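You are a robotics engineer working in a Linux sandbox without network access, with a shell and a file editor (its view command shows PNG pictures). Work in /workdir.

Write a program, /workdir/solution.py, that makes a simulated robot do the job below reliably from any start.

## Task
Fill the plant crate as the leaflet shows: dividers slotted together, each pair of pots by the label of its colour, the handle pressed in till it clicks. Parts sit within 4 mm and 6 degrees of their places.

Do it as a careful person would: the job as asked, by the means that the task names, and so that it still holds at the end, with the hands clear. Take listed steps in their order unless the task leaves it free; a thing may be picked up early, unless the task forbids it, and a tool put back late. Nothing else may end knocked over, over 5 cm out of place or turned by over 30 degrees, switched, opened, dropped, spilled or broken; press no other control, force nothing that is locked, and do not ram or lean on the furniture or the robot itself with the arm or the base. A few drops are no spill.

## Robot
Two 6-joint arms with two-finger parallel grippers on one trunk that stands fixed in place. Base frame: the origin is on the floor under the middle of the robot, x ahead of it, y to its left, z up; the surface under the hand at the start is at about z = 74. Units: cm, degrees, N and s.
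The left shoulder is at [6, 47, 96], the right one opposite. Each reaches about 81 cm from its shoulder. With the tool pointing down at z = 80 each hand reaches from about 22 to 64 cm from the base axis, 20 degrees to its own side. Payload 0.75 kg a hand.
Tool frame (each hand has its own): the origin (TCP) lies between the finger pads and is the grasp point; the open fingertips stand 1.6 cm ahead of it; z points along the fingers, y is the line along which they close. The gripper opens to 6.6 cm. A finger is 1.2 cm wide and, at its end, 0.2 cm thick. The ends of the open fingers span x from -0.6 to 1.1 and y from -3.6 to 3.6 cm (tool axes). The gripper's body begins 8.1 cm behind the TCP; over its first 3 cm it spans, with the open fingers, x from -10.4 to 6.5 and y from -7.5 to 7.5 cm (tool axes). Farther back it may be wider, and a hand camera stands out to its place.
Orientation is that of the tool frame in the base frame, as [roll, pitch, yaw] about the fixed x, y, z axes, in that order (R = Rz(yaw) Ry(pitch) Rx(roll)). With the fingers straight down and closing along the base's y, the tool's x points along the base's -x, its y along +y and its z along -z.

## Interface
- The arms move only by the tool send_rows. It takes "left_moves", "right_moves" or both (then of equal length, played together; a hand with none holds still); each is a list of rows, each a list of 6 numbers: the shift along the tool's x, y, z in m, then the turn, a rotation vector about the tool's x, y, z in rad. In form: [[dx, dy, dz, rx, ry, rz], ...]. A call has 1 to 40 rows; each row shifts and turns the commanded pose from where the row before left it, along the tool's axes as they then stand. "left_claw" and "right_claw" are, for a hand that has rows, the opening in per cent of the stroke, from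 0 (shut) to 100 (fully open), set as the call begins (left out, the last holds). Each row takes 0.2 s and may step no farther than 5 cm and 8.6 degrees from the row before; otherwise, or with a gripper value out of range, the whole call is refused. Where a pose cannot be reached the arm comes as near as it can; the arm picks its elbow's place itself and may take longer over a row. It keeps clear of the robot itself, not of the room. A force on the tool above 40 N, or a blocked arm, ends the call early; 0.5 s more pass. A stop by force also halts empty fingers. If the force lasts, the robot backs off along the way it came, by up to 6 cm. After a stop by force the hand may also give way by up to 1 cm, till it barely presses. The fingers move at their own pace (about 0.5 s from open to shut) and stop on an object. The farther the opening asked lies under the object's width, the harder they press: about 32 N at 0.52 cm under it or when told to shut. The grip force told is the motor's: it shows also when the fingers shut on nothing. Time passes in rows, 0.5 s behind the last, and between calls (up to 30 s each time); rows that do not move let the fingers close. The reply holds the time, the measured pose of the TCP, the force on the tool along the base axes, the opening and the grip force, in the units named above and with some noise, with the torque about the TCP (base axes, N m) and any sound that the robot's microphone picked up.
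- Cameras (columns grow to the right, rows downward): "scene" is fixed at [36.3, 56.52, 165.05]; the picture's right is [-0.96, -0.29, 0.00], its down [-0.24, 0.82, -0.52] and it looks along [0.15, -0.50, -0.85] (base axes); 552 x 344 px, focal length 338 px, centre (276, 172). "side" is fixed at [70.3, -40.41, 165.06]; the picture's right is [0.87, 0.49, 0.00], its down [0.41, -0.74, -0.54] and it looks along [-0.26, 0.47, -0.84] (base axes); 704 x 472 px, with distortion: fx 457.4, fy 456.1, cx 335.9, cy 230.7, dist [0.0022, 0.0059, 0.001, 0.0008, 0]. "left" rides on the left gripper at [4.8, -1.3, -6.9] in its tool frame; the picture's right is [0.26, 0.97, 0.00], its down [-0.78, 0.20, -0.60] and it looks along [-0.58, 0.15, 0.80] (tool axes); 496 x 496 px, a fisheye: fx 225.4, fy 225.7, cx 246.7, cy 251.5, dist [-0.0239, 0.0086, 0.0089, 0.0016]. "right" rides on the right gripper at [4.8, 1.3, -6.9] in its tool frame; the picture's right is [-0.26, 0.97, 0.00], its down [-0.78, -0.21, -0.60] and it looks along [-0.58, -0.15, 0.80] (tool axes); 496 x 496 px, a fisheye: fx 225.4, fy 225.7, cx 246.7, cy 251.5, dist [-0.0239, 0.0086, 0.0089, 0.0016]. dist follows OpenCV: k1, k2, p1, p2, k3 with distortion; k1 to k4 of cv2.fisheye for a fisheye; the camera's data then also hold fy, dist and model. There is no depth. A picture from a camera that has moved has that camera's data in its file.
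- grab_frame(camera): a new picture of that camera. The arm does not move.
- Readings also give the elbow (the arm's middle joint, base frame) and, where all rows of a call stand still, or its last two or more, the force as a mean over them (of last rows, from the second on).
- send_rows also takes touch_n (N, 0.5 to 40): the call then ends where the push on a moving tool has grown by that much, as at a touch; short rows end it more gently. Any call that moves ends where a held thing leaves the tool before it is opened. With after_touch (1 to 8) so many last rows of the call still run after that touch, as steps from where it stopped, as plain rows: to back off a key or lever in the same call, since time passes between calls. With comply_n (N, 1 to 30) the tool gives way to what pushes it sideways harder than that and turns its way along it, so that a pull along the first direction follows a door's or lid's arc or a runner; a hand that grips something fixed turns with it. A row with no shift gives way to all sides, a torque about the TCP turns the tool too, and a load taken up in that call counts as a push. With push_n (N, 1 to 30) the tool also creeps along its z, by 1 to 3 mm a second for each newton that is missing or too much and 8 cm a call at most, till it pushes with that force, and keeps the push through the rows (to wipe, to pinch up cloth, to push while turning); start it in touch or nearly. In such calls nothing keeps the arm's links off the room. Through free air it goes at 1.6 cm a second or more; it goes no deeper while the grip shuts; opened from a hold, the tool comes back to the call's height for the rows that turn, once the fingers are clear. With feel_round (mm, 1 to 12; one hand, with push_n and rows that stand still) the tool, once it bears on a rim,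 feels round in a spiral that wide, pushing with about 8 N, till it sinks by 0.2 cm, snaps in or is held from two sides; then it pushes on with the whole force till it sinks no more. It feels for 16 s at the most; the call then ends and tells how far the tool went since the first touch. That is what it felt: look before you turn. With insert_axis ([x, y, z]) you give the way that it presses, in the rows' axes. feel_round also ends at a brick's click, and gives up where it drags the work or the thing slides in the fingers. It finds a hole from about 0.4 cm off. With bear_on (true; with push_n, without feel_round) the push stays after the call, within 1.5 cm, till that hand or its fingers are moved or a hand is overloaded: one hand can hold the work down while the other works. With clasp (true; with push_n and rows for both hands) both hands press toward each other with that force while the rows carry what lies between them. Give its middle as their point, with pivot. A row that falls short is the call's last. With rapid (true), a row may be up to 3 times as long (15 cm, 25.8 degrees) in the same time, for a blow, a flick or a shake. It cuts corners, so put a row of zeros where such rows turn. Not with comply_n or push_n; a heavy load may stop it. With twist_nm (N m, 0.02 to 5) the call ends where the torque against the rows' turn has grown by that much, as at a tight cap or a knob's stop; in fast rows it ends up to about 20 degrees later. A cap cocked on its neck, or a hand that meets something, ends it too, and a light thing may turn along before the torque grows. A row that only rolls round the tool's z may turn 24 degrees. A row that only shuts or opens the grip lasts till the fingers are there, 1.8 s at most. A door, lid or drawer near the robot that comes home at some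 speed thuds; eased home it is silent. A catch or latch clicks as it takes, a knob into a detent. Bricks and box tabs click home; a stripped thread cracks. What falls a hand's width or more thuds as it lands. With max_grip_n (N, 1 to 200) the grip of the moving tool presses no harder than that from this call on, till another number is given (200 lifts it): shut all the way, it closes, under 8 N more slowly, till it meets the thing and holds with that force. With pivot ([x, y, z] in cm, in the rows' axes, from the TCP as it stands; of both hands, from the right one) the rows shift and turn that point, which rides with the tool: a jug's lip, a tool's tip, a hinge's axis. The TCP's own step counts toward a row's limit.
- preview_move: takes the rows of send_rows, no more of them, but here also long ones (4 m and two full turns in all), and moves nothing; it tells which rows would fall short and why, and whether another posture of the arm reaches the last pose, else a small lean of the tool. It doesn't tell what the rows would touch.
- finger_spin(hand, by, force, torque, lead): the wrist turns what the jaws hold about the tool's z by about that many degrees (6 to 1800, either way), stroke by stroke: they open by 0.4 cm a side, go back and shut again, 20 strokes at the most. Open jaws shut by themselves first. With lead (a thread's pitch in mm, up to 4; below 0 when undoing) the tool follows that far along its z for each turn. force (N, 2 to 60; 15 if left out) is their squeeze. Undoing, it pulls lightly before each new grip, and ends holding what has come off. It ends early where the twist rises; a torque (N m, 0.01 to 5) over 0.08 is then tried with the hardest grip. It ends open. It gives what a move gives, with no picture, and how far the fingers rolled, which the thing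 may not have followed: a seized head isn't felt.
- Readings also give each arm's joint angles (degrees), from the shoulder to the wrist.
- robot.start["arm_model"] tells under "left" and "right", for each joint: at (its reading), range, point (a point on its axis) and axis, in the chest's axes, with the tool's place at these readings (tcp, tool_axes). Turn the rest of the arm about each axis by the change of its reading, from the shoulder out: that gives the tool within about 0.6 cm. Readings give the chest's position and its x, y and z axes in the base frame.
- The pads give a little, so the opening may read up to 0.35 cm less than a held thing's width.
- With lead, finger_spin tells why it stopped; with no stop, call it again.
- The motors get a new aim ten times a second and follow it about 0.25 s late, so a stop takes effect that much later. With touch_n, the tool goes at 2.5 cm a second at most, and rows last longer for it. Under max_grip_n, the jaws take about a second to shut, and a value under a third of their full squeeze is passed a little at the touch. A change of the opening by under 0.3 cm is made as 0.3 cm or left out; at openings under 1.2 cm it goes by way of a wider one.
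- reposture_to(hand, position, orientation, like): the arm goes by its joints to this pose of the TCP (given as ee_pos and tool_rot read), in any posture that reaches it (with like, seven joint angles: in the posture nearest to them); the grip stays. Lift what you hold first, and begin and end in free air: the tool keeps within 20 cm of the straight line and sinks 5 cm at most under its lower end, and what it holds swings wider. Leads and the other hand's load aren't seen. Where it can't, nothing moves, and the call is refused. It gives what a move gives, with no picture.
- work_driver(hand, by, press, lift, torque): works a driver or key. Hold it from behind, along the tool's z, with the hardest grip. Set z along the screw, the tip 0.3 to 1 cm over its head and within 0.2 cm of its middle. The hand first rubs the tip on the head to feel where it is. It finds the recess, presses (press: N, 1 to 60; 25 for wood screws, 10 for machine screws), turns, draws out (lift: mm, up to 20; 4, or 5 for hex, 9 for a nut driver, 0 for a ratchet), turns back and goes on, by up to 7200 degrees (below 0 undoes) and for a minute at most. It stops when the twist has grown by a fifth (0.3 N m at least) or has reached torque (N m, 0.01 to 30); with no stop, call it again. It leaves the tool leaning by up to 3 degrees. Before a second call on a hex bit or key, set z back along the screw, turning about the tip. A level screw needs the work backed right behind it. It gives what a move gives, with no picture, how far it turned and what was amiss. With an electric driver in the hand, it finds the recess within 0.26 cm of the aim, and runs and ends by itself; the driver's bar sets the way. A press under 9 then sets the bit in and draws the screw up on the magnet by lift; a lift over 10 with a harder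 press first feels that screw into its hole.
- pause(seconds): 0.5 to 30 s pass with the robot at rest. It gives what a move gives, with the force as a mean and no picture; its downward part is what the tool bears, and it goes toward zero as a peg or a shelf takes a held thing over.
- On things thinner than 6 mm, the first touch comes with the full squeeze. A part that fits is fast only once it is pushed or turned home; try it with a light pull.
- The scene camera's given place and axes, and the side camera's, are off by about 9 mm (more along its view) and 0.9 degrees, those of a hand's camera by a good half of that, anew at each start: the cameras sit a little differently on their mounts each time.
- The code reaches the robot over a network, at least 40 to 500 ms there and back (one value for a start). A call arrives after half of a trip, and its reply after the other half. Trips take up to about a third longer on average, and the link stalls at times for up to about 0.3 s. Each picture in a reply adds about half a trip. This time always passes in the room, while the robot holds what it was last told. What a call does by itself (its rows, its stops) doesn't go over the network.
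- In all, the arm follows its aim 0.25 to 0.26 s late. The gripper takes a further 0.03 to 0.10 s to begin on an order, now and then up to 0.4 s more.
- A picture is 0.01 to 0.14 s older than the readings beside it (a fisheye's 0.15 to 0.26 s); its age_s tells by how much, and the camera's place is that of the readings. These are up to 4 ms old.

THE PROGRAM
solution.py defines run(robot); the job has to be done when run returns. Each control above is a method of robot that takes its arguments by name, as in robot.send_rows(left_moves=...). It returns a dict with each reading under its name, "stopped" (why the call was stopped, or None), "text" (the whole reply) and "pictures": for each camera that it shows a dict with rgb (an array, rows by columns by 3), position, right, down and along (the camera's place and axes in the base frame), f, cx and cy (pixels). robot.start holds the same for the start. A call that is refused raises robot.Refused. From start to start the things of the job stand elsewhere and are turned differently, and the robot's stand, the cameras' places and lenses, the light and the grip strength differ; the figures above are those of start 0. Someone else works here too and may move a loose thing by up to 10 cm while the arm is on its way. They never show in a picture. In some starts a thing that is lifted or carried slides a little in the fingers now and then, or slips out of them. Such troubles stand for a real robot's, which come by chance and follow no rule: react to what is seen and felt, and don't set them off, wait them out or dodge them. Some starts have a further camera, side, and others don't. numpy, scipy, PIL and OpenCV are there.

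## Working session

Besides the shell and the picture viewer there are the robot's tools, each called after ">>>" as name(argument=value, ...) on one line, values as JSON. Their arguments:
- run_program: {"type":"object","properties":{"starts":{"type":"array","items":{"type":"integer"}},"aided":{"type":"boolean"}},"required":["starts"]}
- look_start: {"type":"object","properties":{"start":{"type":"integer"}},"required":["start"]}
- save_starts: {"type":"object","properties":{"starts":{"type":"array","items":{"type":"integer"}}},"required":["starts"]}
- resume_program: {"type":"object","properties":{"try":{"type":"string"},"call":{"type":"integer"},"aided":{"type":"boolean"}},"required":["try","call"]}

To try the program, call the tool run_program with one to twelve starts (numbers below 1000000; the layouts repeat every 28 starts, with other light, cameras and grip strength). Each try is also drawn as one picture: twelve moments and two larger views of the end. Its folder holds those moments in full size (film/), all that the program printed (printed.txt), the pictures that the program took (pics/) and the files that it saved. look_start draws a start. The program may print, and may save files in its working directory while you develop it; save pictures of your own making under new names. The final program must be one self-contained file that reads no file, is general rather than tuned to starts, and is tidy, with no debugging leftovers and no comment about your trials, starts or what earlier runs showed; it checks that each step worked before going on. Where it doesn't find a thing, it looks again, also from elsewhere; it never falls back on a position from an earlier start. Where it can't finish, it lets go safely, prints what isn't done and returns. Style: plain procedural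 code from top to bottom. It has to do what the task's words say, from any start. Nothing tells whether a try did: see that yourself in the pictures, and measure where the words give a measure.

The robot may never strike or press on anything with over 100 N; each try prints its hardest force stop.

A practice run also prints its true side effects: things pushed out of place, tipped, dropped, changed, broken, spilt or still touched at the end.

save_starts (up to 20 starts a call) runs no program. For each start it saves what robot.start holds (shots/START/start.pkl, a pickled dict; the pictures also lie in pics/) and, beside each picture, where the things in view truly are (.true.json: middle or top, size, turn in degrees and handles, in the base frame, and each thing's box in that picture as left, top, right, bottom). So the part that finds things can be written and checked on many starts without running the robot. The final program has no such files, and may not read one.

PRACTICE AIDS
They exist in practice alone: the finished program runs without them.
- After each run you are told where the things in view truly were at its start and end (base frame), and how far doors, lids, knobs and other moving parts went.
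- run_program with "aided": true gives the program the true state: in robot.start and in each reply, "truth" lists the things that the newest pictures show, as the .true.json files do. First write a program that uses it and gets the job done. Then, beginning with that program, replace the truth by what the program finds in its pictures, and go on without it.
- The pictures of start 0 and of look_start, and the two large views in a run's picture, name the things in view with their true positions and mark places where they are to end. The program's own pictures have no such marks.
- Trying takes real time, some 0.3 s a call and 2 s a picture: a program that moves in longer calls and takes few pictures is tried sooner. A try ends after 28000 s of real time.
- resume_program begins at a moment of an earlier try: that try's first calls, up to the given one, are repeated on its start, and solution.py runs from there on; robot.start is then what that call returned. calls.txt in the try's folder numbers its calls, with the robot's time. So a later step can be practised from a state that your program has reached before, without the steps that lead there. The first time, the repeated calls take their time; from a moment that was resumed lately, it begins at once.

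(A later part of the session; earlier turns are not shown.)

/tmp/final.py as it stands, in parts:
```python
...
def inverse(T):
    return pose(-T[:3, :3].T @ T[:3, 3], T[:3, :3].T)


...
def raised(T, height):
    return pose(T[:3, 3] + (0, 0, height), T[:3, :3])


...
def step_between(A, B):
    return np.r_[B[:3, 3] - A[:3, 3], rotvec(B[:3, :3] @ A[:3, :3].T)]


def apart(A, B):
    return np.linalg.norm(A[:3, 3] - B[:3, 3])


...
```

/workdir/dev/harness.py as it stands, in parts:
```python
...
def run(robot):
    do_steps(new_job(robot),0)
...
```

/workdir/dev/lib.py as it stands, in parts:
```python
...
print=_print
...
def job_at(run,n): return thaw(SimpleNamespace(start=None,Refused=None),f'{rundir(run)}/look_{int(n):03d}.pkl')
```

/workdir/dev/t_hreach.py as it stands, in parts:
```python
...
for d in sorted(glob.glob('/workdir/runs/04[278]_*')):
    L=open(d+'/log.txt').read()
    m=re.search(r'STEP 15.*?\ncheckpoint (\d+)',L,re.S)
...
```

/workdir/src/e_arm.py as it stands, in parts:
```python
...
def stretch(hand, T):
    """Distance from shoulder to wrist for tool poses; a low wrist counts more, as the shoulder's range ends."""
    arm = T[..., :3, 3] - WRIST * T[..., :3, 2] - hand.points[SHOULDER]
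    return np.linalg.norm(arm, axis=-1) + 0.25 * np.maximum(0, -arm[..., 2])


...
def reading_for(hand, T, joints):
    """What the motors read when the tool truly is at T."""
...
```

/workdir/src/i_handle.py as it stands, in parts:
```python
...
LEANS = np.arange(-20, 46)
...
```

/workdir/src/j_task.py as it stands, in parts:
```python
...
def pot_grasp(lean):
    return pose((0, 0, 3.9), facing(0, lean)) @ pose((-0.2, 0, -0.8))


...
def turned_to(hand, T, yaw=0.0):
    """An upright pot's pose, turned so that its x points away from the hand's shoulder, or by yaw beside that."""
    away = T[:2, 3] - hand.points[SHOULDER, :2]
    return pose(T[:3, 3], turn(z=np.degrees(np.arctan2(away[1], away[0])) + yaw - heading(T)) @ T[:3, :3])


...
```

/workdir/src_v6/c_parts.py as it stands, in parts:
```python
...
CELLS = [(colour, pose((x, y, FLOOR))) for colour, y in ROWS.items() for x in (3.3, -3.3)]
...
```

```bash
cd /workdir/dev; cat > t_preach.py <<'EOF'
from lib import *
import re
for d in sorted(glob.glob('/workdir/runs/050_*')+glob.glob('/workdir/runs/048_start[67]*')):
    L=open(d+'/log.txt').read(); run=os.path.basename(d).replace('start','')
    ms=list(re.finditer(r'look (\d+) [^\n]*\n   pot over',L))
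    m=ms[0]; job=job_at(run,m.group(1)); h=job.hands[1]
    if not h.holds: continue
    C=job.poses['crate']; cell=min(CELLS,key=lambda c:apart(C@c[1],job.poses[h.holds]))[1]; seat=turned_to(h,C@cell)
    lean=min(LEANS,key=lambda l:np.abs(pot_grasp(l)-h.grasp).max()); T=seat@inverse(h.grip)
    print(run.ljust(8),C[:2,3].round(1),cell[:2,3],'lean',lean,'plan %.1f low %.1f grip %.1f read %.1f'%(stretch(h,raised(seat,3)@h.grasp),stretch(h,seat@h.grasp),stretch(h,T),stretch(h,reading_for(h,T,h.joints))),'elbow %.0f'%np.degrees(h.joints[2]),(step_between(h.grasp,inverse(h.grip))*MM).round(1),np.degrees(h.bias[:6]).round(1))
EOF
python3 t_preach.py
```

```text
048_60   [43.8 -0.8] [3.3 6.6] lean 22 plan 59.3 low 59.1 grip 59.3 read 60.4 elbow 24 [ 2.4  0.   1.6  0.  -0.1  0. ] [-0.5 -0.  -0.2  2.1 -2.7 -0.7]
048_61   [43.3  2.9] [3.3 6.6] lean 31 plan 58.9 low 58.8 grip 59.0 read 58.6 elbow 42 [2.  0.  0.4 0.  0.2 0. ] [-0.4  0.4 -0.4  1.7  1.6  1.5]
048_63   [37.9  2.1] [3.3 6.6] lean 21 plan 59.0 low 58.7 grip 59.1 read 59.1 elbow 36 [1.7 0.  1.2 0.  0.5 0. ] [ 0.4  0.3 -0.8  1.8  1.2 -0.2]
048_67   [42.9  1.7] [3.3 6.6] lean 27 plan 59.0 low 58.8 grip 59.3 read 59.7 elbow 32 [3.1 0.  1.2 0.  0.5 0. ] [-1.1 -0.4  0.6  2.6 -1.4 -0.3]
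048_71   [38.1  3. ] [3.3 6.6] lean 23 plan 59.1 low 58.9 grip 58.9 read 58.9 elbow 39 [ 1.2  0.  -0.8  0.  -0.2  0. ] [ 0.  -0.3  0.1  0.5  0.3  1.1]
048_74   [39.2  1.9] [3.3 6.6] lean 22 plan 59.0 low 58.8 grip 58.9 read 59.2 elbow 37 [1.  0.  0.2 0.  0.2 0. ] [ 0.7 -0.5 -0.   2.6 -1.6 -4.3]
048_75   [36.6  2.1] [3.3 6.6] lean 18 plan 59.4 low 59.1 grip 59.6 read 58.7 elbow 40 [2.8 0.  5.1 0.  0.6 0. ] [-0.6  0.  -0.   0.3  3.7  0.1]
048_78   [42.5  2.1] [3.3 6.6] lean 27 plan 59.0 low 58.8 grip 59.1 read 60.0 elbow 25 [ 0.2  0.  -4.3  0.   1.   0. ] [-0.2 -0.4  0.1  1.8 -0.9 -5.4]
050_100  [38.3  2.6] [3.3 6.6] lean 22 plan 59.1 low 58.9 grip 59.1 read 59.3 elbow 35 [1.5 0.  1.3 0.  0.2 0. ] [-0.6 -0.1 -0.5  3.2  1.1 -0.9]
050_103  [36.7  2. ] [3.3 6.6] lean 22 plan 57.9 low 57.6 grip 57.6 read 56.7 elbow 53 [-0.3  0.  -0.8  0.  -0.1  0. ] [-0.8  0.1  0.1  0.4  3.5 -0. ]
050_106  [42.7  2.9] [3.3 6.6] lean 29 plan 59.2 low 59.0 grip 59.2 read 59.6 elbow 34 [1.  0.  0.6 0.  0.3 0. ] [-0.8 -0.2  0.1  1.7 -1.1 -5.7]
050_109  [42.7  2.1] [3.3 6.6] lean 27 plan 59.2 low 59.0 grip 59.7 read 59.5 elbow 32 [ 2.1  0.  -3.3  0.   1.7  0. ] [ 0.6  0.2  0.3 -2.2 -0.5  2.9]
050_38   [43.7  2.1] [3.3 6.6] lean 29 plan 59.0 low 58.9 grip 58.9 read 59.5 elbow 34 [ 2.   0.   2.   0.  -0.4  0. ] [-1.3  0.1 -0.   3.5 -1.1 -1.3]
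050_87   [42.6  2. ] [3.3 6.6] lean 27 plan 59.0 low 58.8 grip 59.2 read 59.9 elbow 29 [1.  0.  0.6 0.  0.9 0. ] [ 1.4  0.2  0.3 -5.6 -1.3 -3.3]
050_88   [44.  -0.5] [3.3 6.6] lean 23 plan 59.3 low 59.1 grip 59.2 read 60.4 elbow 24 [ 1.3  0.   2.6  0.  -0.   0. ] [-0.3 -0.1  0.1  1.8 -2.8 -0.5]
050_95   [42.8  2.1] [3.3 6.6] lean 28 plan 58.8 low 58.7 grip 58.9 read 59.1 elbow 36 [0.3 0.  0.2 0.  0.6 0. ] [-1.2 -0.2  0.4  2.8 -1.2 -0.3]
```

```bash
cd /workdir; ls; ls src dev; cat mk.sh; wc -l src/*
```

```text
__pycache__
dev
mk.sh
pics
runs
shots
solution.py
src
src_v1
src_v2
src_v3
src_v4
src_v5
src_v6
start0
dev:
an1.py
an2.py
an3.py
an4.py
an5.py
cal1.pkl
cal1.py
cal2.pkl
cal2.py
cal3.py
cal4.py
cal5.py
cal6.py
cal7.py
calmodel.py
cam.py
e1.py
e2.py
e3.py
e4.py
e5.py
e6.py
ed.py
exp_base.py
final.py
harness.py
head.txt
kin.py
lib.py
m1.png
m2.png
m3.png
mont.py
o1.txt
o2.txt
show.py
sum.sh
t_board.py
t_cell.py
t_clay.py
t_comp.py
t_crop.py
t_h2.py
t_hand.py
t_held.py
t_held2.py
t_held3.py
t_hreach.py
t_inv.py
t_lying.py
t_plan.py
t_plan2.py
t_pots.py
t_preach.py
t_reach.py
t_str.py
t_str2.py
t_survey.py
t_trim.py
t_vis.py
tab.py
x1.py
x10.py
x11.py
x12.py
x13.py
x14.py
x15.py
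x16.py
x17.py
x18.py
x19.py
x2.py
x3.py
x4.py
x5.py
x6.py
x7.py
x8.py
x9.py
xx.py

src:
a_math.py
b_shape.py
c_parts.py
d_fit.py
e_arm.py
f_find.py
g_look.py
h_track.py
i_handle.py
j_task.py
k_run.py
#!/bin/sh
# mk.sh experiment.py
cd /workdir; cat src/[a-y]_*.py dev/harness.py "$@" > solution.py; python3 -m py_compile solution.py
   73 src/a_math.py
   77 src/b_shape.py
  123 src/c_parts.py
  198 src/d_fit.py
  229 src/e_arm.py
   50 src/f_find.py
  219 src/g_look.py
  199 src/h_track.py
  188 src/i_handle.py
  472 src/j_task.py
   92 src/k_run.py
 1920 total
```

```bash
cd /workdir; grep -n "best_lean\|def pick_pot\|def pot_grasp" -r src
```

```text
src/i_handle.py:57:def best_lean(hand, grasp_at, places, wish=0, spare=0.0):
src/j_task.py:39:def pot_grasp(lean):
src/j_task.py:89:def pick_pot(job, hand, name, place):
src/j_task.py:94:        lean = best_lean(hand, pot_grasp, [T, place], 10)
src/j_task.py:283:    grasp = wall_grasp(best_lean(left, wall_grasp, [job.poses["crate"], goal]))
src/j_task.py:315:        grasp = grasp_at(best_lean(left, grasp_at, places, lean, spare))
src/j_task.py:437:    grasp = press_grasp(best_lean(left, press_grasp, [raised(job.poses["handle"], 2)], 5))
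```

```bash
cd /workdir; cat src/j_task.py
```

```text
# ---------------------------------------------------------------- grasps and seats

SOCKET_DEPTH = 2.2
GLINT = (0.06, 0.05)  # how far from their true place the handle's shiny legs appear
CREEP = 0.12  # how far the soft arm carries a pot outward as it sets it down
POT_WIDTH = 4.42
NARROW = 5.8


def short_grasp(lean):
    return fingertips_at((0, 2.0, 0.9), facing(-90, lean))


def long_grasp(lean):
    return fingertips_at((0, 5.2, 1.35), facing(-90, lean))


def label_grasp(lean):
    return fingertips_at((0, lean / 50 - 0.2, 5.6 + lean / 24), facing(-90, lean))


def wall_grasp(lean):
    return fingertips_at((-6.96, min(5.0, lean / 3), RIM - 1.6), facing(-90, lean))


def handle_grasp(lean):
    """Leans round the bar, and along it only so far that the camera still sees the near foot."""
    more = max(0, lean - 15) / 30
    rotation = turn(y=-min(lean, 30)) @ facing(-90, 6 * more - 4)
    return pose((0, 1 + 1.5 * more, HANDLE_BAR), rotation) @ pose((-0.28, 0, -0.2))


def press_grasp(lean):
    """The fingertips astride the handle's bar."""
    return pose((0, 0, HANDLE_BAR + 0.85), facing(-90, lean)) @ pose((-0.775 if lean > 0 else 0.2, 0, -TIP))


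def pot_grasp(lean):
    return pose((0, 0, 3.9), facing(0, lean)) @ pose((-0.2, 0, -0.8))


def short_seat(y):
    return pose((0, y, FLOOR), turn(z=90))


def label_seat(colour):
    return pose((6.97, ROWS[colour], FLOOR))


def turned_to(hand, T, yaw=0.0):
    """An upright pot's pose, turned so that its x points away from the hand's shoulder, or by yaw beside that."""
    away = T[:2, 3] - hand.points[SHOULDER, :2]
    return pose(T[:3, 3], turn(z=np.degrees(np.arctan2(away[1], away[0])) + yaw - heading(T)) @ T[:3, :3])


# ---------------------------------------------------------------- pots


def upright(job, name):
    return job.poses[name][2, 2] > 0.9


def pot_stays(job, name):
    level = pose((0, 0, 2.2), job.poses[name][:3, :3].T @ job.poses["board"][:3, :3])
    return stays(job, name, (0.6, 0.6, 0.02), (0.05, 0.05, 0.1 if abs(job.poses[name][2, 2]) > 0.9 else 8), level)


def room_for(job, name, T, gap):
    """How much room the open gripper has on its way to the pose T at a pot."""
    return clearance(job, np.vstack([carry(backed(T, back), gripper_points(gap)) for back in (0, 1, 2.5, 4.5)]), [name])


def hand_for(job, name):
    """The hand that handles a pot: the right one, unless it is a long way off and the left one is nearer."""
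    left, right = (np.linalg.norm(job.poses[name][:3, 3] - hand.points[SHOULDER]) for hand in job.hands)
    return job.hands[not (right > 71.5 and left < right)]


def seek_pot(job, hand, name):
    """Finds a pot afresh, beginning over the place where it was last."""
    last = turned_to(hand, pose((*job.poses[name][:2, 3], BOARD_TOP)))
    forget(job, name)
    travel(job, hand, [reachable(hand, last @ backed(pot_grasp(15), 13), REACH)], gap=STROKE)
    look(job, [hand])
    gather_pots(job)


def pick_pot(job, hand, name, place):
    """Takes an upright pot by its rim, with a lean that also reaches that place, from a side that leaves room."""
    gap, options = NARROW if from_crate(job.poses["crate"], job.poses[name][:3, 3]) < 1 else STROKE, []
    for yaw in range(-105, 106, 15):
        T = turned_to(hand, job.poses[name], yaw)
        lean = best_lean(hand, pot_grasp, [T, place], 10)
        cramped = max(0, 0.7 - room_for(job, name, T @ pot_grasp(lean), gap))
        options.append((abs(yaw) / 3 + abs(lean - 10) + 60 * (cramped + overreach(hand, T @ pot_grasp(lean))), T, lean))
    _, job.poses[name], lean = min(options, key=lambda option: option[0])
    job.seats.pop(name, None)
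    take(job, hand, name, pot_grasp(lean), pot_stays, gap, POT_WIDTH, SOFT_GRIP, 8.5)


def righting_grasps(job, hand, name, slants):
    """The roomiest grasps within reach on a fallen pot, those that suit standing it up first."""
    options = []
    for slant, roll, flip in product(slants, (0, -12, 12, -24, 24), (0, 1)):
        grasp = pose(rotation=turn(z=roll + 180 * flip)) @ pot_grasp(-slant if flip else slant)
        T = job.poses[name] @ grasp
        if attainable(hand, T) and attainable(hand, backed(T, 4.5)):
            room = min(1.2, room_for(job, name, T, NARROW))
            options.append((abs(slant - 47) + abs(roll) + 10 * flip, room, grasp))
    enough = max([0.3] + [room for _, room, _ in options]) - 0.3
    return [grasp for _, room, grasp in sorted(options, key=lambda option: option[0]) if room > enough]


def way_to_right(job, hand, name):
    """A grasp on a fallen pot and a free place for it: upright, or failing that on its side with the plant
    toward the shoulder. A pot that stands on its head is tilted so far that it topples onto its side."""
    shoulder, on_head = hand.points[SHOULDER], job.poses[name][2, 2] < -0.9
    spots = free_spots(job, hand, name, shoulder + 66 * unit(job.poses[name][:3, 3] - shoulder))
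    goals = [[pose(rotation=turn(z=yaw)) for yaw in (0, -30, 30, -60, 60, -90, 90, -120, 120)],
             [lying(180 + yaw) for yaw in (0, -25, 25, -50, 50)]]
    if on_head:
        goals = [[pose((0, 0, 2.6), turn(y=115, z=yaw)) @ pose((0, 0, -3.9)) for yaw in (180, 90, -90, 0)]]
    for spin in (0, 90, -90, 180) if on_head else (0,):
        if on_head:
            job.poses[name] = turned_to(hand, job.poses[name], spin)
        grasps = righting_grasps(job, hand, name, range(159, 181, 7) if on_head else range(40, 126, 7))
        for stances in goals:
            for grasp, spot, stance in product(grasps[:12], spots[::1 + len(spots) // 6], stances):
                place = turned_to(hand, pose(spot, job.poses["board"][:3, :3])) @ stance
                T = place @ grasp
                if attainable(hand, T) and attainable(hand, raised(T, 7)) and room_for(job, name, T, NARROW) > 1.2:
                    return grasp, place
    hand.lost = name
    raise Trouble("a pot lies where the hand can't stand it up")


def stand_pots_up(job):
    """Sees to it that all six pots are known and upright."""
    for _ in range(6):
        if len(job.pots) < 6:
            gather_pots(job)
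        name = next((name for name in job.pots if not upright(job, name)), None)
        if name is None:
            return
        hand = hand_for(job, name)
        grasp, place = way_to_right(job, hand, name)
        take(job, hand, name, grasp, pot_stays, NARROW, POT_WIDTH, SOFT_GRIP, 8.5)
        set_down(job, hand, place, NARROW)
        seek_pot(job, hand, name)
    raise Trouble("a pot doesn't stay upright")


def standing_place(job, hand, name, near, goal=None):
    """The best free place for a pot."""
    spots = free_spots(job, hand, name, near, goal)
    if not spots:
        raise Trouble("there is no room for a pot beside the crate")
    return turned_to(hand, pose(spots[0], job.poses["board"][:3, :3]))


def park_pot(job, name, goal=None):
    """Takes a pot out of a wrong cell, or out of the crate's way to its goal."""
    hand, near = hand_for(job, name), job.poses[name][:3, 3]
    if not free_spots(job, hand, name, near, goal):
        hand = job.hands[1]
    place = standing_place(job, hand, name, near, goal)
    pick_pot(job, hand, name, place)
    set_down(job, hand, place, STROKE)
    if look(job, [hand], [pot_stays(job, name)])[name] < 0.4:
        hand.lost = name
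        raise Trouble("a pot didn't stay where it was set down")


def pot_for(job, index):
    """The pot for a cell: each goes by its colour, and one that is in a cell keeps it."""
    names = list(job.pots)
    merit = [[job.pots[name][list(ROWS).index(colour)] / (job.pots[name].sum() + 5)
              + 0.3 * (apart(job.poses["crate"] @ cell, job.poses[name]) < 2)
              for name in names] for colour, cell in CELLS]
    return names[linear_sum_assignment(merit, maximize=True)[1][index]]


def pot_error(job, name, cell):
    return np.linalg.norm(off_seat(job, name, cell, np.zeros(3))[:2]) if name in job.seats else np.inf


def plant_pot(job, index):
    cell = CELLS[index][1]
    stand_pots_up(job)
    name = pot_for(job, index)
    if pot_error(job, name, cell) < 0.26:
        return
    for other in job.pots:
        if other != name and pot_error(job, other, cell) < 3:
            park_pot(job, other)
    hand = job.hands[1] if name in job.seats else hand_for(job, name)
    seat = inverse(job.poses["crate"]) @ turned_to(hand, job.poses["crate"] @ cell)
    pick_pot(job, hand, name, job.poses["crate"] @ raised(seat, 3))
    travel(job, hand, [holding_at(job, hand, seat, (0, 0, 3.6))], 7.5)
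    look(job, [hand])
    for _ in range(3):
        move(hand, [holding_at(job, hand, seat, (0, 0, 0.4))], 0.2, 0.8)
        look(job, [hand])
        off = feet_of(job, hand, seat, np.zeros(3))
        trace("   pot over", off * 10)
        if np.linalg.norm(off[:2]) < 0.18:
            break
    if np.linalg.norm(off) > 1.2:
        raise Trouble("a pot doesn't go into its cell")
    stroke(hand, [holding_at(job, hand, seat, (-CREEP, 0, -0.15))], 0.3, True)
    leave_in(job, hand, NARROW, [hand], (0.3, 0.3, 0.05), 0.3)
    trace(name, "seated", step_between(seat, job.seats[name]) * MM)
    if pot_error(job, name, cell) > 0.26:
        raise Trouble("a pot stands off the middle of its cell")


def check_pots(job):
    """Looks at all six pots in the crate, and sets right those that have been pushed."""
    right = job.hands[1]
    stand_pots_up(job)
    make_way(job, right)
    travel(job, right, [turned_to(right, job.poses["crate"]) @ pose((-4, 0, 14), facing(0, 10))], gap=STROKE)
    look(job, [right], [seated(job, name, (0.15, 0.15, 0.03), 0.2) for name in job.pots if name in job.seats])
    trace("pots", [round(10 * pot_error(job, pot_for(job, k), cell), 1) for k, (_, cell) in enumerate(CELLS)])
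    for index, (_, cell) in enumerate(CELLS):
        if pot_error(job, pot_for(job, index), cell) > 0.3:
            plant_pot(job, index)


# ---------------------------------------------------------------- the crate


def from_crate(crate, points):
    """How far these points are from the crate's walls and sockets, seen from above."""
    local = np.abs(carry(inverse(crate), points))[..., :2]
    return np.min([np.linalg.norm(np.maximum(local - half, 0), axis=-1) for half in ((7.5, 10.8), (1.4, 13))], axis=0)


def from_way(job, goal, points):
    """How far these points are from the area that the crate sweeps on its way to the goal."""
    step = step_between(job.poses["crate"], goal)
    way = [nudge(job.poses["crate"], step * part) for part in np.linspace(0, 1, 12)]
    return np.min([from_crate(crate, points) for crate in way], axis=0)


def awkwardness(job, crate):
    """How much the hands must lean to fill the crate at this pose; up to 1 is fine."""
    left, right = job.hands
    need = max(stretch(left, crate @ short_seat(-3.3) @ short_grasp(26)),
               stretch(left, crate @ label_seat("yellow") @ label_grasp(34)),
               stretch(right, turned_to(right, crate @ CELLS[0][1]) @ pot_grasp(30)))
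    return max(0.6, 1 + (need - REACH) / 9)


def work_place(job):
    """Pose of the crate on the board at which the arms reach all that goes into it without much lean."""
    board, best = job.poses["board"], (np.inf, None)
    rack = carry(board, [(x, RACK_Y - 10.5, 0) for x in (-12, -11, -10, 5)])
    pots = np.array([job.poses[name][:3, 3] for name in job.pots])
    toil = np.array([0.4 if hand_for(job, name) is job.hands[0] else 0.04 for name in job.pots])
    for x in np.arange(-9.5, 2, 0.5):
        for y in np.arange(-10, 7, 0.5):
            for yaw in (0, 4, 8, 12):
                crate = board @ pose((x, y, 0), turn(z=yaw))
                way = np.linalg.norm(crate[:2, 3] - job.poses["crate"][:2, 3])
                cost = awkwardness(job, crate) + 0.005 * way + 0.002 * yaw + 0.03 * max(0, -8 - x + yaw / 6)
                if cost < best[0] and from_crate(crate, rack).min() > 1.0:
                    cost += toil[from_way(job, crate, pots) < 4].sum()
                    best = min(best, (cost, crate), key=lambda option: option[0])
    return best[1]


def shift_crate(job):
    """Draws the crate by its near wall to where both arms reach it well."""
    left, right = job.hands
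    stand_pots_up(job)
    goal = work_place(job)
    for name in list(job.pots):
        if from_way(job, goal, job.poses[name][:3, 3]) < 4:
            park_pot(job, name, goal)
    make_way(job, left, goal)
    grasp = wall_grasp(best_lean(left, wall_grasp, [job.poses["crate"], goal]))
    travel(job, left, [raised(job.poses["crate"] @ grasp, 4.5)], gap=3.6)
    expected = job.poses["crate"]
    look(job, [left, right])
    if np.abs(step_between(expected, job.poses["crate"])).max() > 1:
        raise Trouble("the crate has been moved")
    notice_moves(job, (goal + expected)[:3, 3] / 2, 22)
    move(left, [raised(job.poses["crate"] @ grasp, 2.5), job.poses["crate"] @ grasp], 0.35, 1.0)
    set_gap(left, 0, max_grip_n=HARD_GRIP)
    trace("   gap", left.gap)
    if abs(left.gap - 1.05) < 0.25:
        grip = inverse(true_pose(left)) @ job.poses["crate"]
        stroke(left, [raised(true_pose(left), 0.3), raised(goal, 0.3) @ inverse(grip), goal @ inverse(grip)],
               [0.3, 1.2, 0.3], True)
        now = inverse(job.poses["board"]) @ true_pose(left) @ grip
        job.poses["crate"] = job.poses["board"] @ pose((*now[:2, 3], 0), turn(z=heading(now)))
    let_go(job, left, 3.6)
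    look(job, [left, right])
    trace("crate at", step_between(goal, job.poses["crate"]) * DEG, awkwardness(job, goal), awkwardness(job, job.poses["crate"]))
    if awkwardness(job, job.poses["crate"]) > max(0.9, awkwardness(job, goal) + 0.15):
        raise Trouble("the crate didn't come within reach")


# ---------------------------------------------------------------- dividers, labels and handle


def fetch(job, name, mouth, grasp_at, lean, width, gap, tip=0.0, spare=0.0):
    """Takes a part from where it stands and brings it over its opening in the crate."""
    left, right = job.hands
    if left.holds != name:
        tip = pose(rotation=turn(y=tip))
        places = [raised(job.poses[name] @ tip, 3), job.poses["crate"] @ raised(mouth, 0.6)]
        grasp = grasp_at(best_lean(left, grasp_at, places, lean, spare))
        take(job, left, name, grasp, racked, gap, width, HARD_GRIP, tip=tip)
        pull_up(left, 3.4)
    travel(job, left, [holding_at(job, left, mouth, (0, 0, 2.0))])
    look(job, [left, right])
    checkpoint(job)


def in_line(off):
    return (np.abs(off[:, :2]) < (0.3, 0.4)).all()


def entered(job, mouth, feet):
    """Tells whether the held part's feet are in their openings."""
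    look(job, job.hands)
    off = feet_of(job, job.hands[0], mouth, feet)
    trace("   entered", off.ravel() * 10)
    return off[:, 2].max() < -0.4 and in_line(off)


def draw_out(job, mouth, feet):
    """Lifts the held part till its feet are clear of their openings."""
    left = job.hands[0]
    pull_up(left, 1.2 - feet_of(job, left, mouth, feet)[:, 2].min())


def tip_in(job, mouth, feet, edge, sway, effort):
    """Tilts the held plate, sets its low edge down short of the opening, slides it across and to and fro
    so that it drops in, and stands it up."""
    left, side = job.hands[0], np.sign(edge)
    pivot, tilt = np.array([edge, 0, 0]), turn(y=15 * side)
    move(left, [holding_at(job, left, mouth, (-0.25 * side, 0, 0.6), tilt=tilt, pivot=pivot)], 0.25, 1.0)
    look(job, job.hands)
    trace("   hover", feet_of(job, left, mouth, feet + pivot).ravel() * 10)
    way = [(-0.22, 0, 0.3, 0, 0), (-0.22, 0, 0, 0, 0.8), (0.05, 0, 0, 2.2, 1.2), (0.05, sway, -0.1, 1.5, 1.6),
           (0.05, -sway, -0.1, 1.2, 1.8)]
    stops = [holding_at(job, left, mouth, (x * side, y, z), (across * side * effort, 0, -down * effort), tilt, pivot)
             for x, y, z, across, down in way]
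    stops.append(holding_at(job, left, mouth, (0, 0, -0.6), (0.5 * side, 0, -2)))
    stroke(left, stops, [0.3, 0.25, 0.2, 0.25, 0.25, 0.4], True)
    return entered(job, mouth, feet)


def lower_plate(job, seat, feet):
    """Lowers the held plate, wiggling it where it catches. Tells whether it reached its seat."""
    left, wiggle = job.hands[0], []
    for attempt in range(4):
        way = wiggle + [(0, 0, 0)]
        stroke(left, [holding_at(job, left, seat, offset, (0, 0, -1.5 - attempt)) for offset in way], 0.3, True)
        look(job, job.hands)
        off = feet_of(job, left, seat, feet)
        trace("   lowered", off.ravel() * 10)
        if not in_line(off) or off[:, 2].min() < -0.45:
            break
        if off[:, 2].max() < 0.42 and off[:, 2].mean() < (0.32 if attempt else 0.2):
            return True
        size, depth = 0.2 + 0.05 * attempt, off[:, 2].mean() - 0.2
        wiggle = [(x * size, y * size, depth) for x, y in ((0, 1), (0, -1), (1, 0), (-1, 0), (1, 1), (-1, -1))]
    return False


def fit_plate(job, name, seat, feet, edge, sway):
    """Brings the held divider or label into its seat and leaves it there."""
    mouth = raised(seat, RIM - FLOOR)
    for attempt in range(5):
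        if tip_in(job, mouth, feet, edge, sway, 1 + 0.2 * attempt) and lower_plate(job, seat, feet):
            break
        draw_out(job, mouth, feet)
    else:
        raise Trouble(f"the {name} doesn't go in")
    leave_in(job, job.hands[0], 2.0, job.hands, (0.07, 0.07, 0.2), 1.0)
    trace(name, "seated", step_between(seat, job.seats[name]) * MM)
    if off_seat(job, name, seat, feet)[:, 2].mean() > 0.33:
        raise Trouble(f"the {name} stands too high")


def fit_divider(job, name, seat, grasp_at, half, edge, tip=0.0):
    fetch(job, name, raised(seat, RIM - FLOOR), grasp_at, 10, 0.33, 2.4, tip)
    fit_plate(job, name, seat, np.array([(0, half, 0), (0, -half, 0)]), edge, 0.3)


def fit_label(job, colour):
    name, seat = job.labels[colour], label_seat(colour)
    fetch(job, name, raised(seat, RIM - FLOOR), label_grasp, 16, 0.22, 2.4)
    fit_plate(job, name, seat, np.zeros((1, 3)), -0.145, 0.0)


def fit_handle(job):
    """Stands the handle in its sockets."""
    left = job.hands[0]
    mouth, feet = pose((0, 0, SOCKET_TOP)), np.array([(0, HANDLE_LEG, 0), (0, -HANDLE_LEG, 0)])
    fetch(job, "handle", mouth, handle_grasp, 15, 1.72, 4.5, spare=3.5)
    for _ in range(6):
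        for _ in range(3):
            move(left, [holding_at(job, left, mouth, (*GLINT, 0.6))], 0.15, 0.5)
            look(job, job.hands)
            off = feet_of(job, left, mouth, feet)
            trace("   hover", off.ravel() * 10)
            if np.abs(off[:, :2] - GLINT).max() < 0.17:
                break
            if off[:, 2].min() < 0.15:
                draw_out(job, mouth, feet)
        stroke(left, [holding_at(job, left, mouth, (*GLINT, -1.0))], 0.25, True)
        if entered(job, mouth, feet):
            break
        draw_out(job, mouth, feet)
    else:
        raise Trouble("the handle doesn't go into its sockets")
    left.heard = ""
    stroke(left, [holding_at(job, left, mouth, (0, 0, -SOCKET_DEPTH), (0, 0, -2))], 0.4, True)
    look(job, job.hands)
    leave_in(job, left, 4.5, job.hands, 0.15, 1.0)
    trace("handle seated", step_between(raised(mouth, -SOCKET_DEPTH), job.seats["handle"]) * MM)
    if off_seat(job, "handle", mouth, feet)[:, 2].max() > -1:
        raise Trouble("the handle doesn't stand in both sockets")


def press_handle(job):
    """Presses on the handle's bar, harder and harder, till it clicks."""
    left = job.hands[0]
    if "snap" in left.heard:
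        return
    grasp = press_grasp(best_lean(left, press_grasp, [raised(job.poses["handle"], 2)], 5))
    move(left, [raised(job.poses["handle"] @ grasp, 2)], 0.5, 1.5, gap=1.1)
    look(job, job.hands, [seated(job, "handle", 0.1, 0.7)])
    move(left, [raised(job.poses["handle"] @ grasp, 0.4)], 0.2, 0.6)
    stroke(left, [raised(job.poses["handle"] @ grasp, -0.3)], 0.3, True)
    top, start = command_for(left, left.read, left.joints), left.read
    for force in range(12, 45, 6):
        reply = send(left, [pushing(left, top, (0, 0, -force + less)) for less in (4, 2, 0, 0)])
        trace("   press", force, step_between(start, left.read) * MM, reply["left_contact_force"], left.gap)
        if "snap" in left.heard or reply["short"] or left.read[2, 3] < start[2, 3] - 2:
            break
    send(left, [pushing(left, top, (0, 0, -force / 2)), top])
    left.aim = start
    stroke(left, [raised(true_pose(left), 4)], 1.5)
    look(job, job.hands, [seated(job, "handle", 0.15, 1.0)])
    trace("handle pressed", step_between(pose((0, 0, SOCKET_TOP - SOCKET_DEPTH)), job.seats["handle"]) * MM, left.heard)
    if "snap" not in left.heard:
        raise Trouble("the handle hasn't clicked")


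def label_colours(job):
    """Which label has which colour; two have to be seen clearly."""
    head = np.array([(0, y, z) for y in np.linspace(-1.6, 1.6, 7) for z in (6.8, 7.4, 8.0)])
    names, votes, left = [name for name in job.things if name.startswith("label")], 0, job.hands[0]
    for along, yaw in ((27, 0), (33, -20), (24, 20), (30, 0)):
        votes = votes + np.array([tint_of(job, job.views, carry(job.poses[name], head),
                                          ({key: job.things[key] for key in job.things if key != name}, job.poses))[:3]
                                  for name in names])
        trace("label votes", votes.round().tolist())
        rows, colours = linear_sum_assignment(votes, maximize=True)
        if np.median(votes[rows, colours]) > 8:
            return {list(ROWS)[colour]: name for name, colour in zip(names, colours)}
        travel(job, left, [lookout(job, left, along, yaw) @ pose((6, 0, 0))])
        look(job, [left], [racked(job, name) for name in names])
    raise Trouble("the labels' colours can't be told")
```

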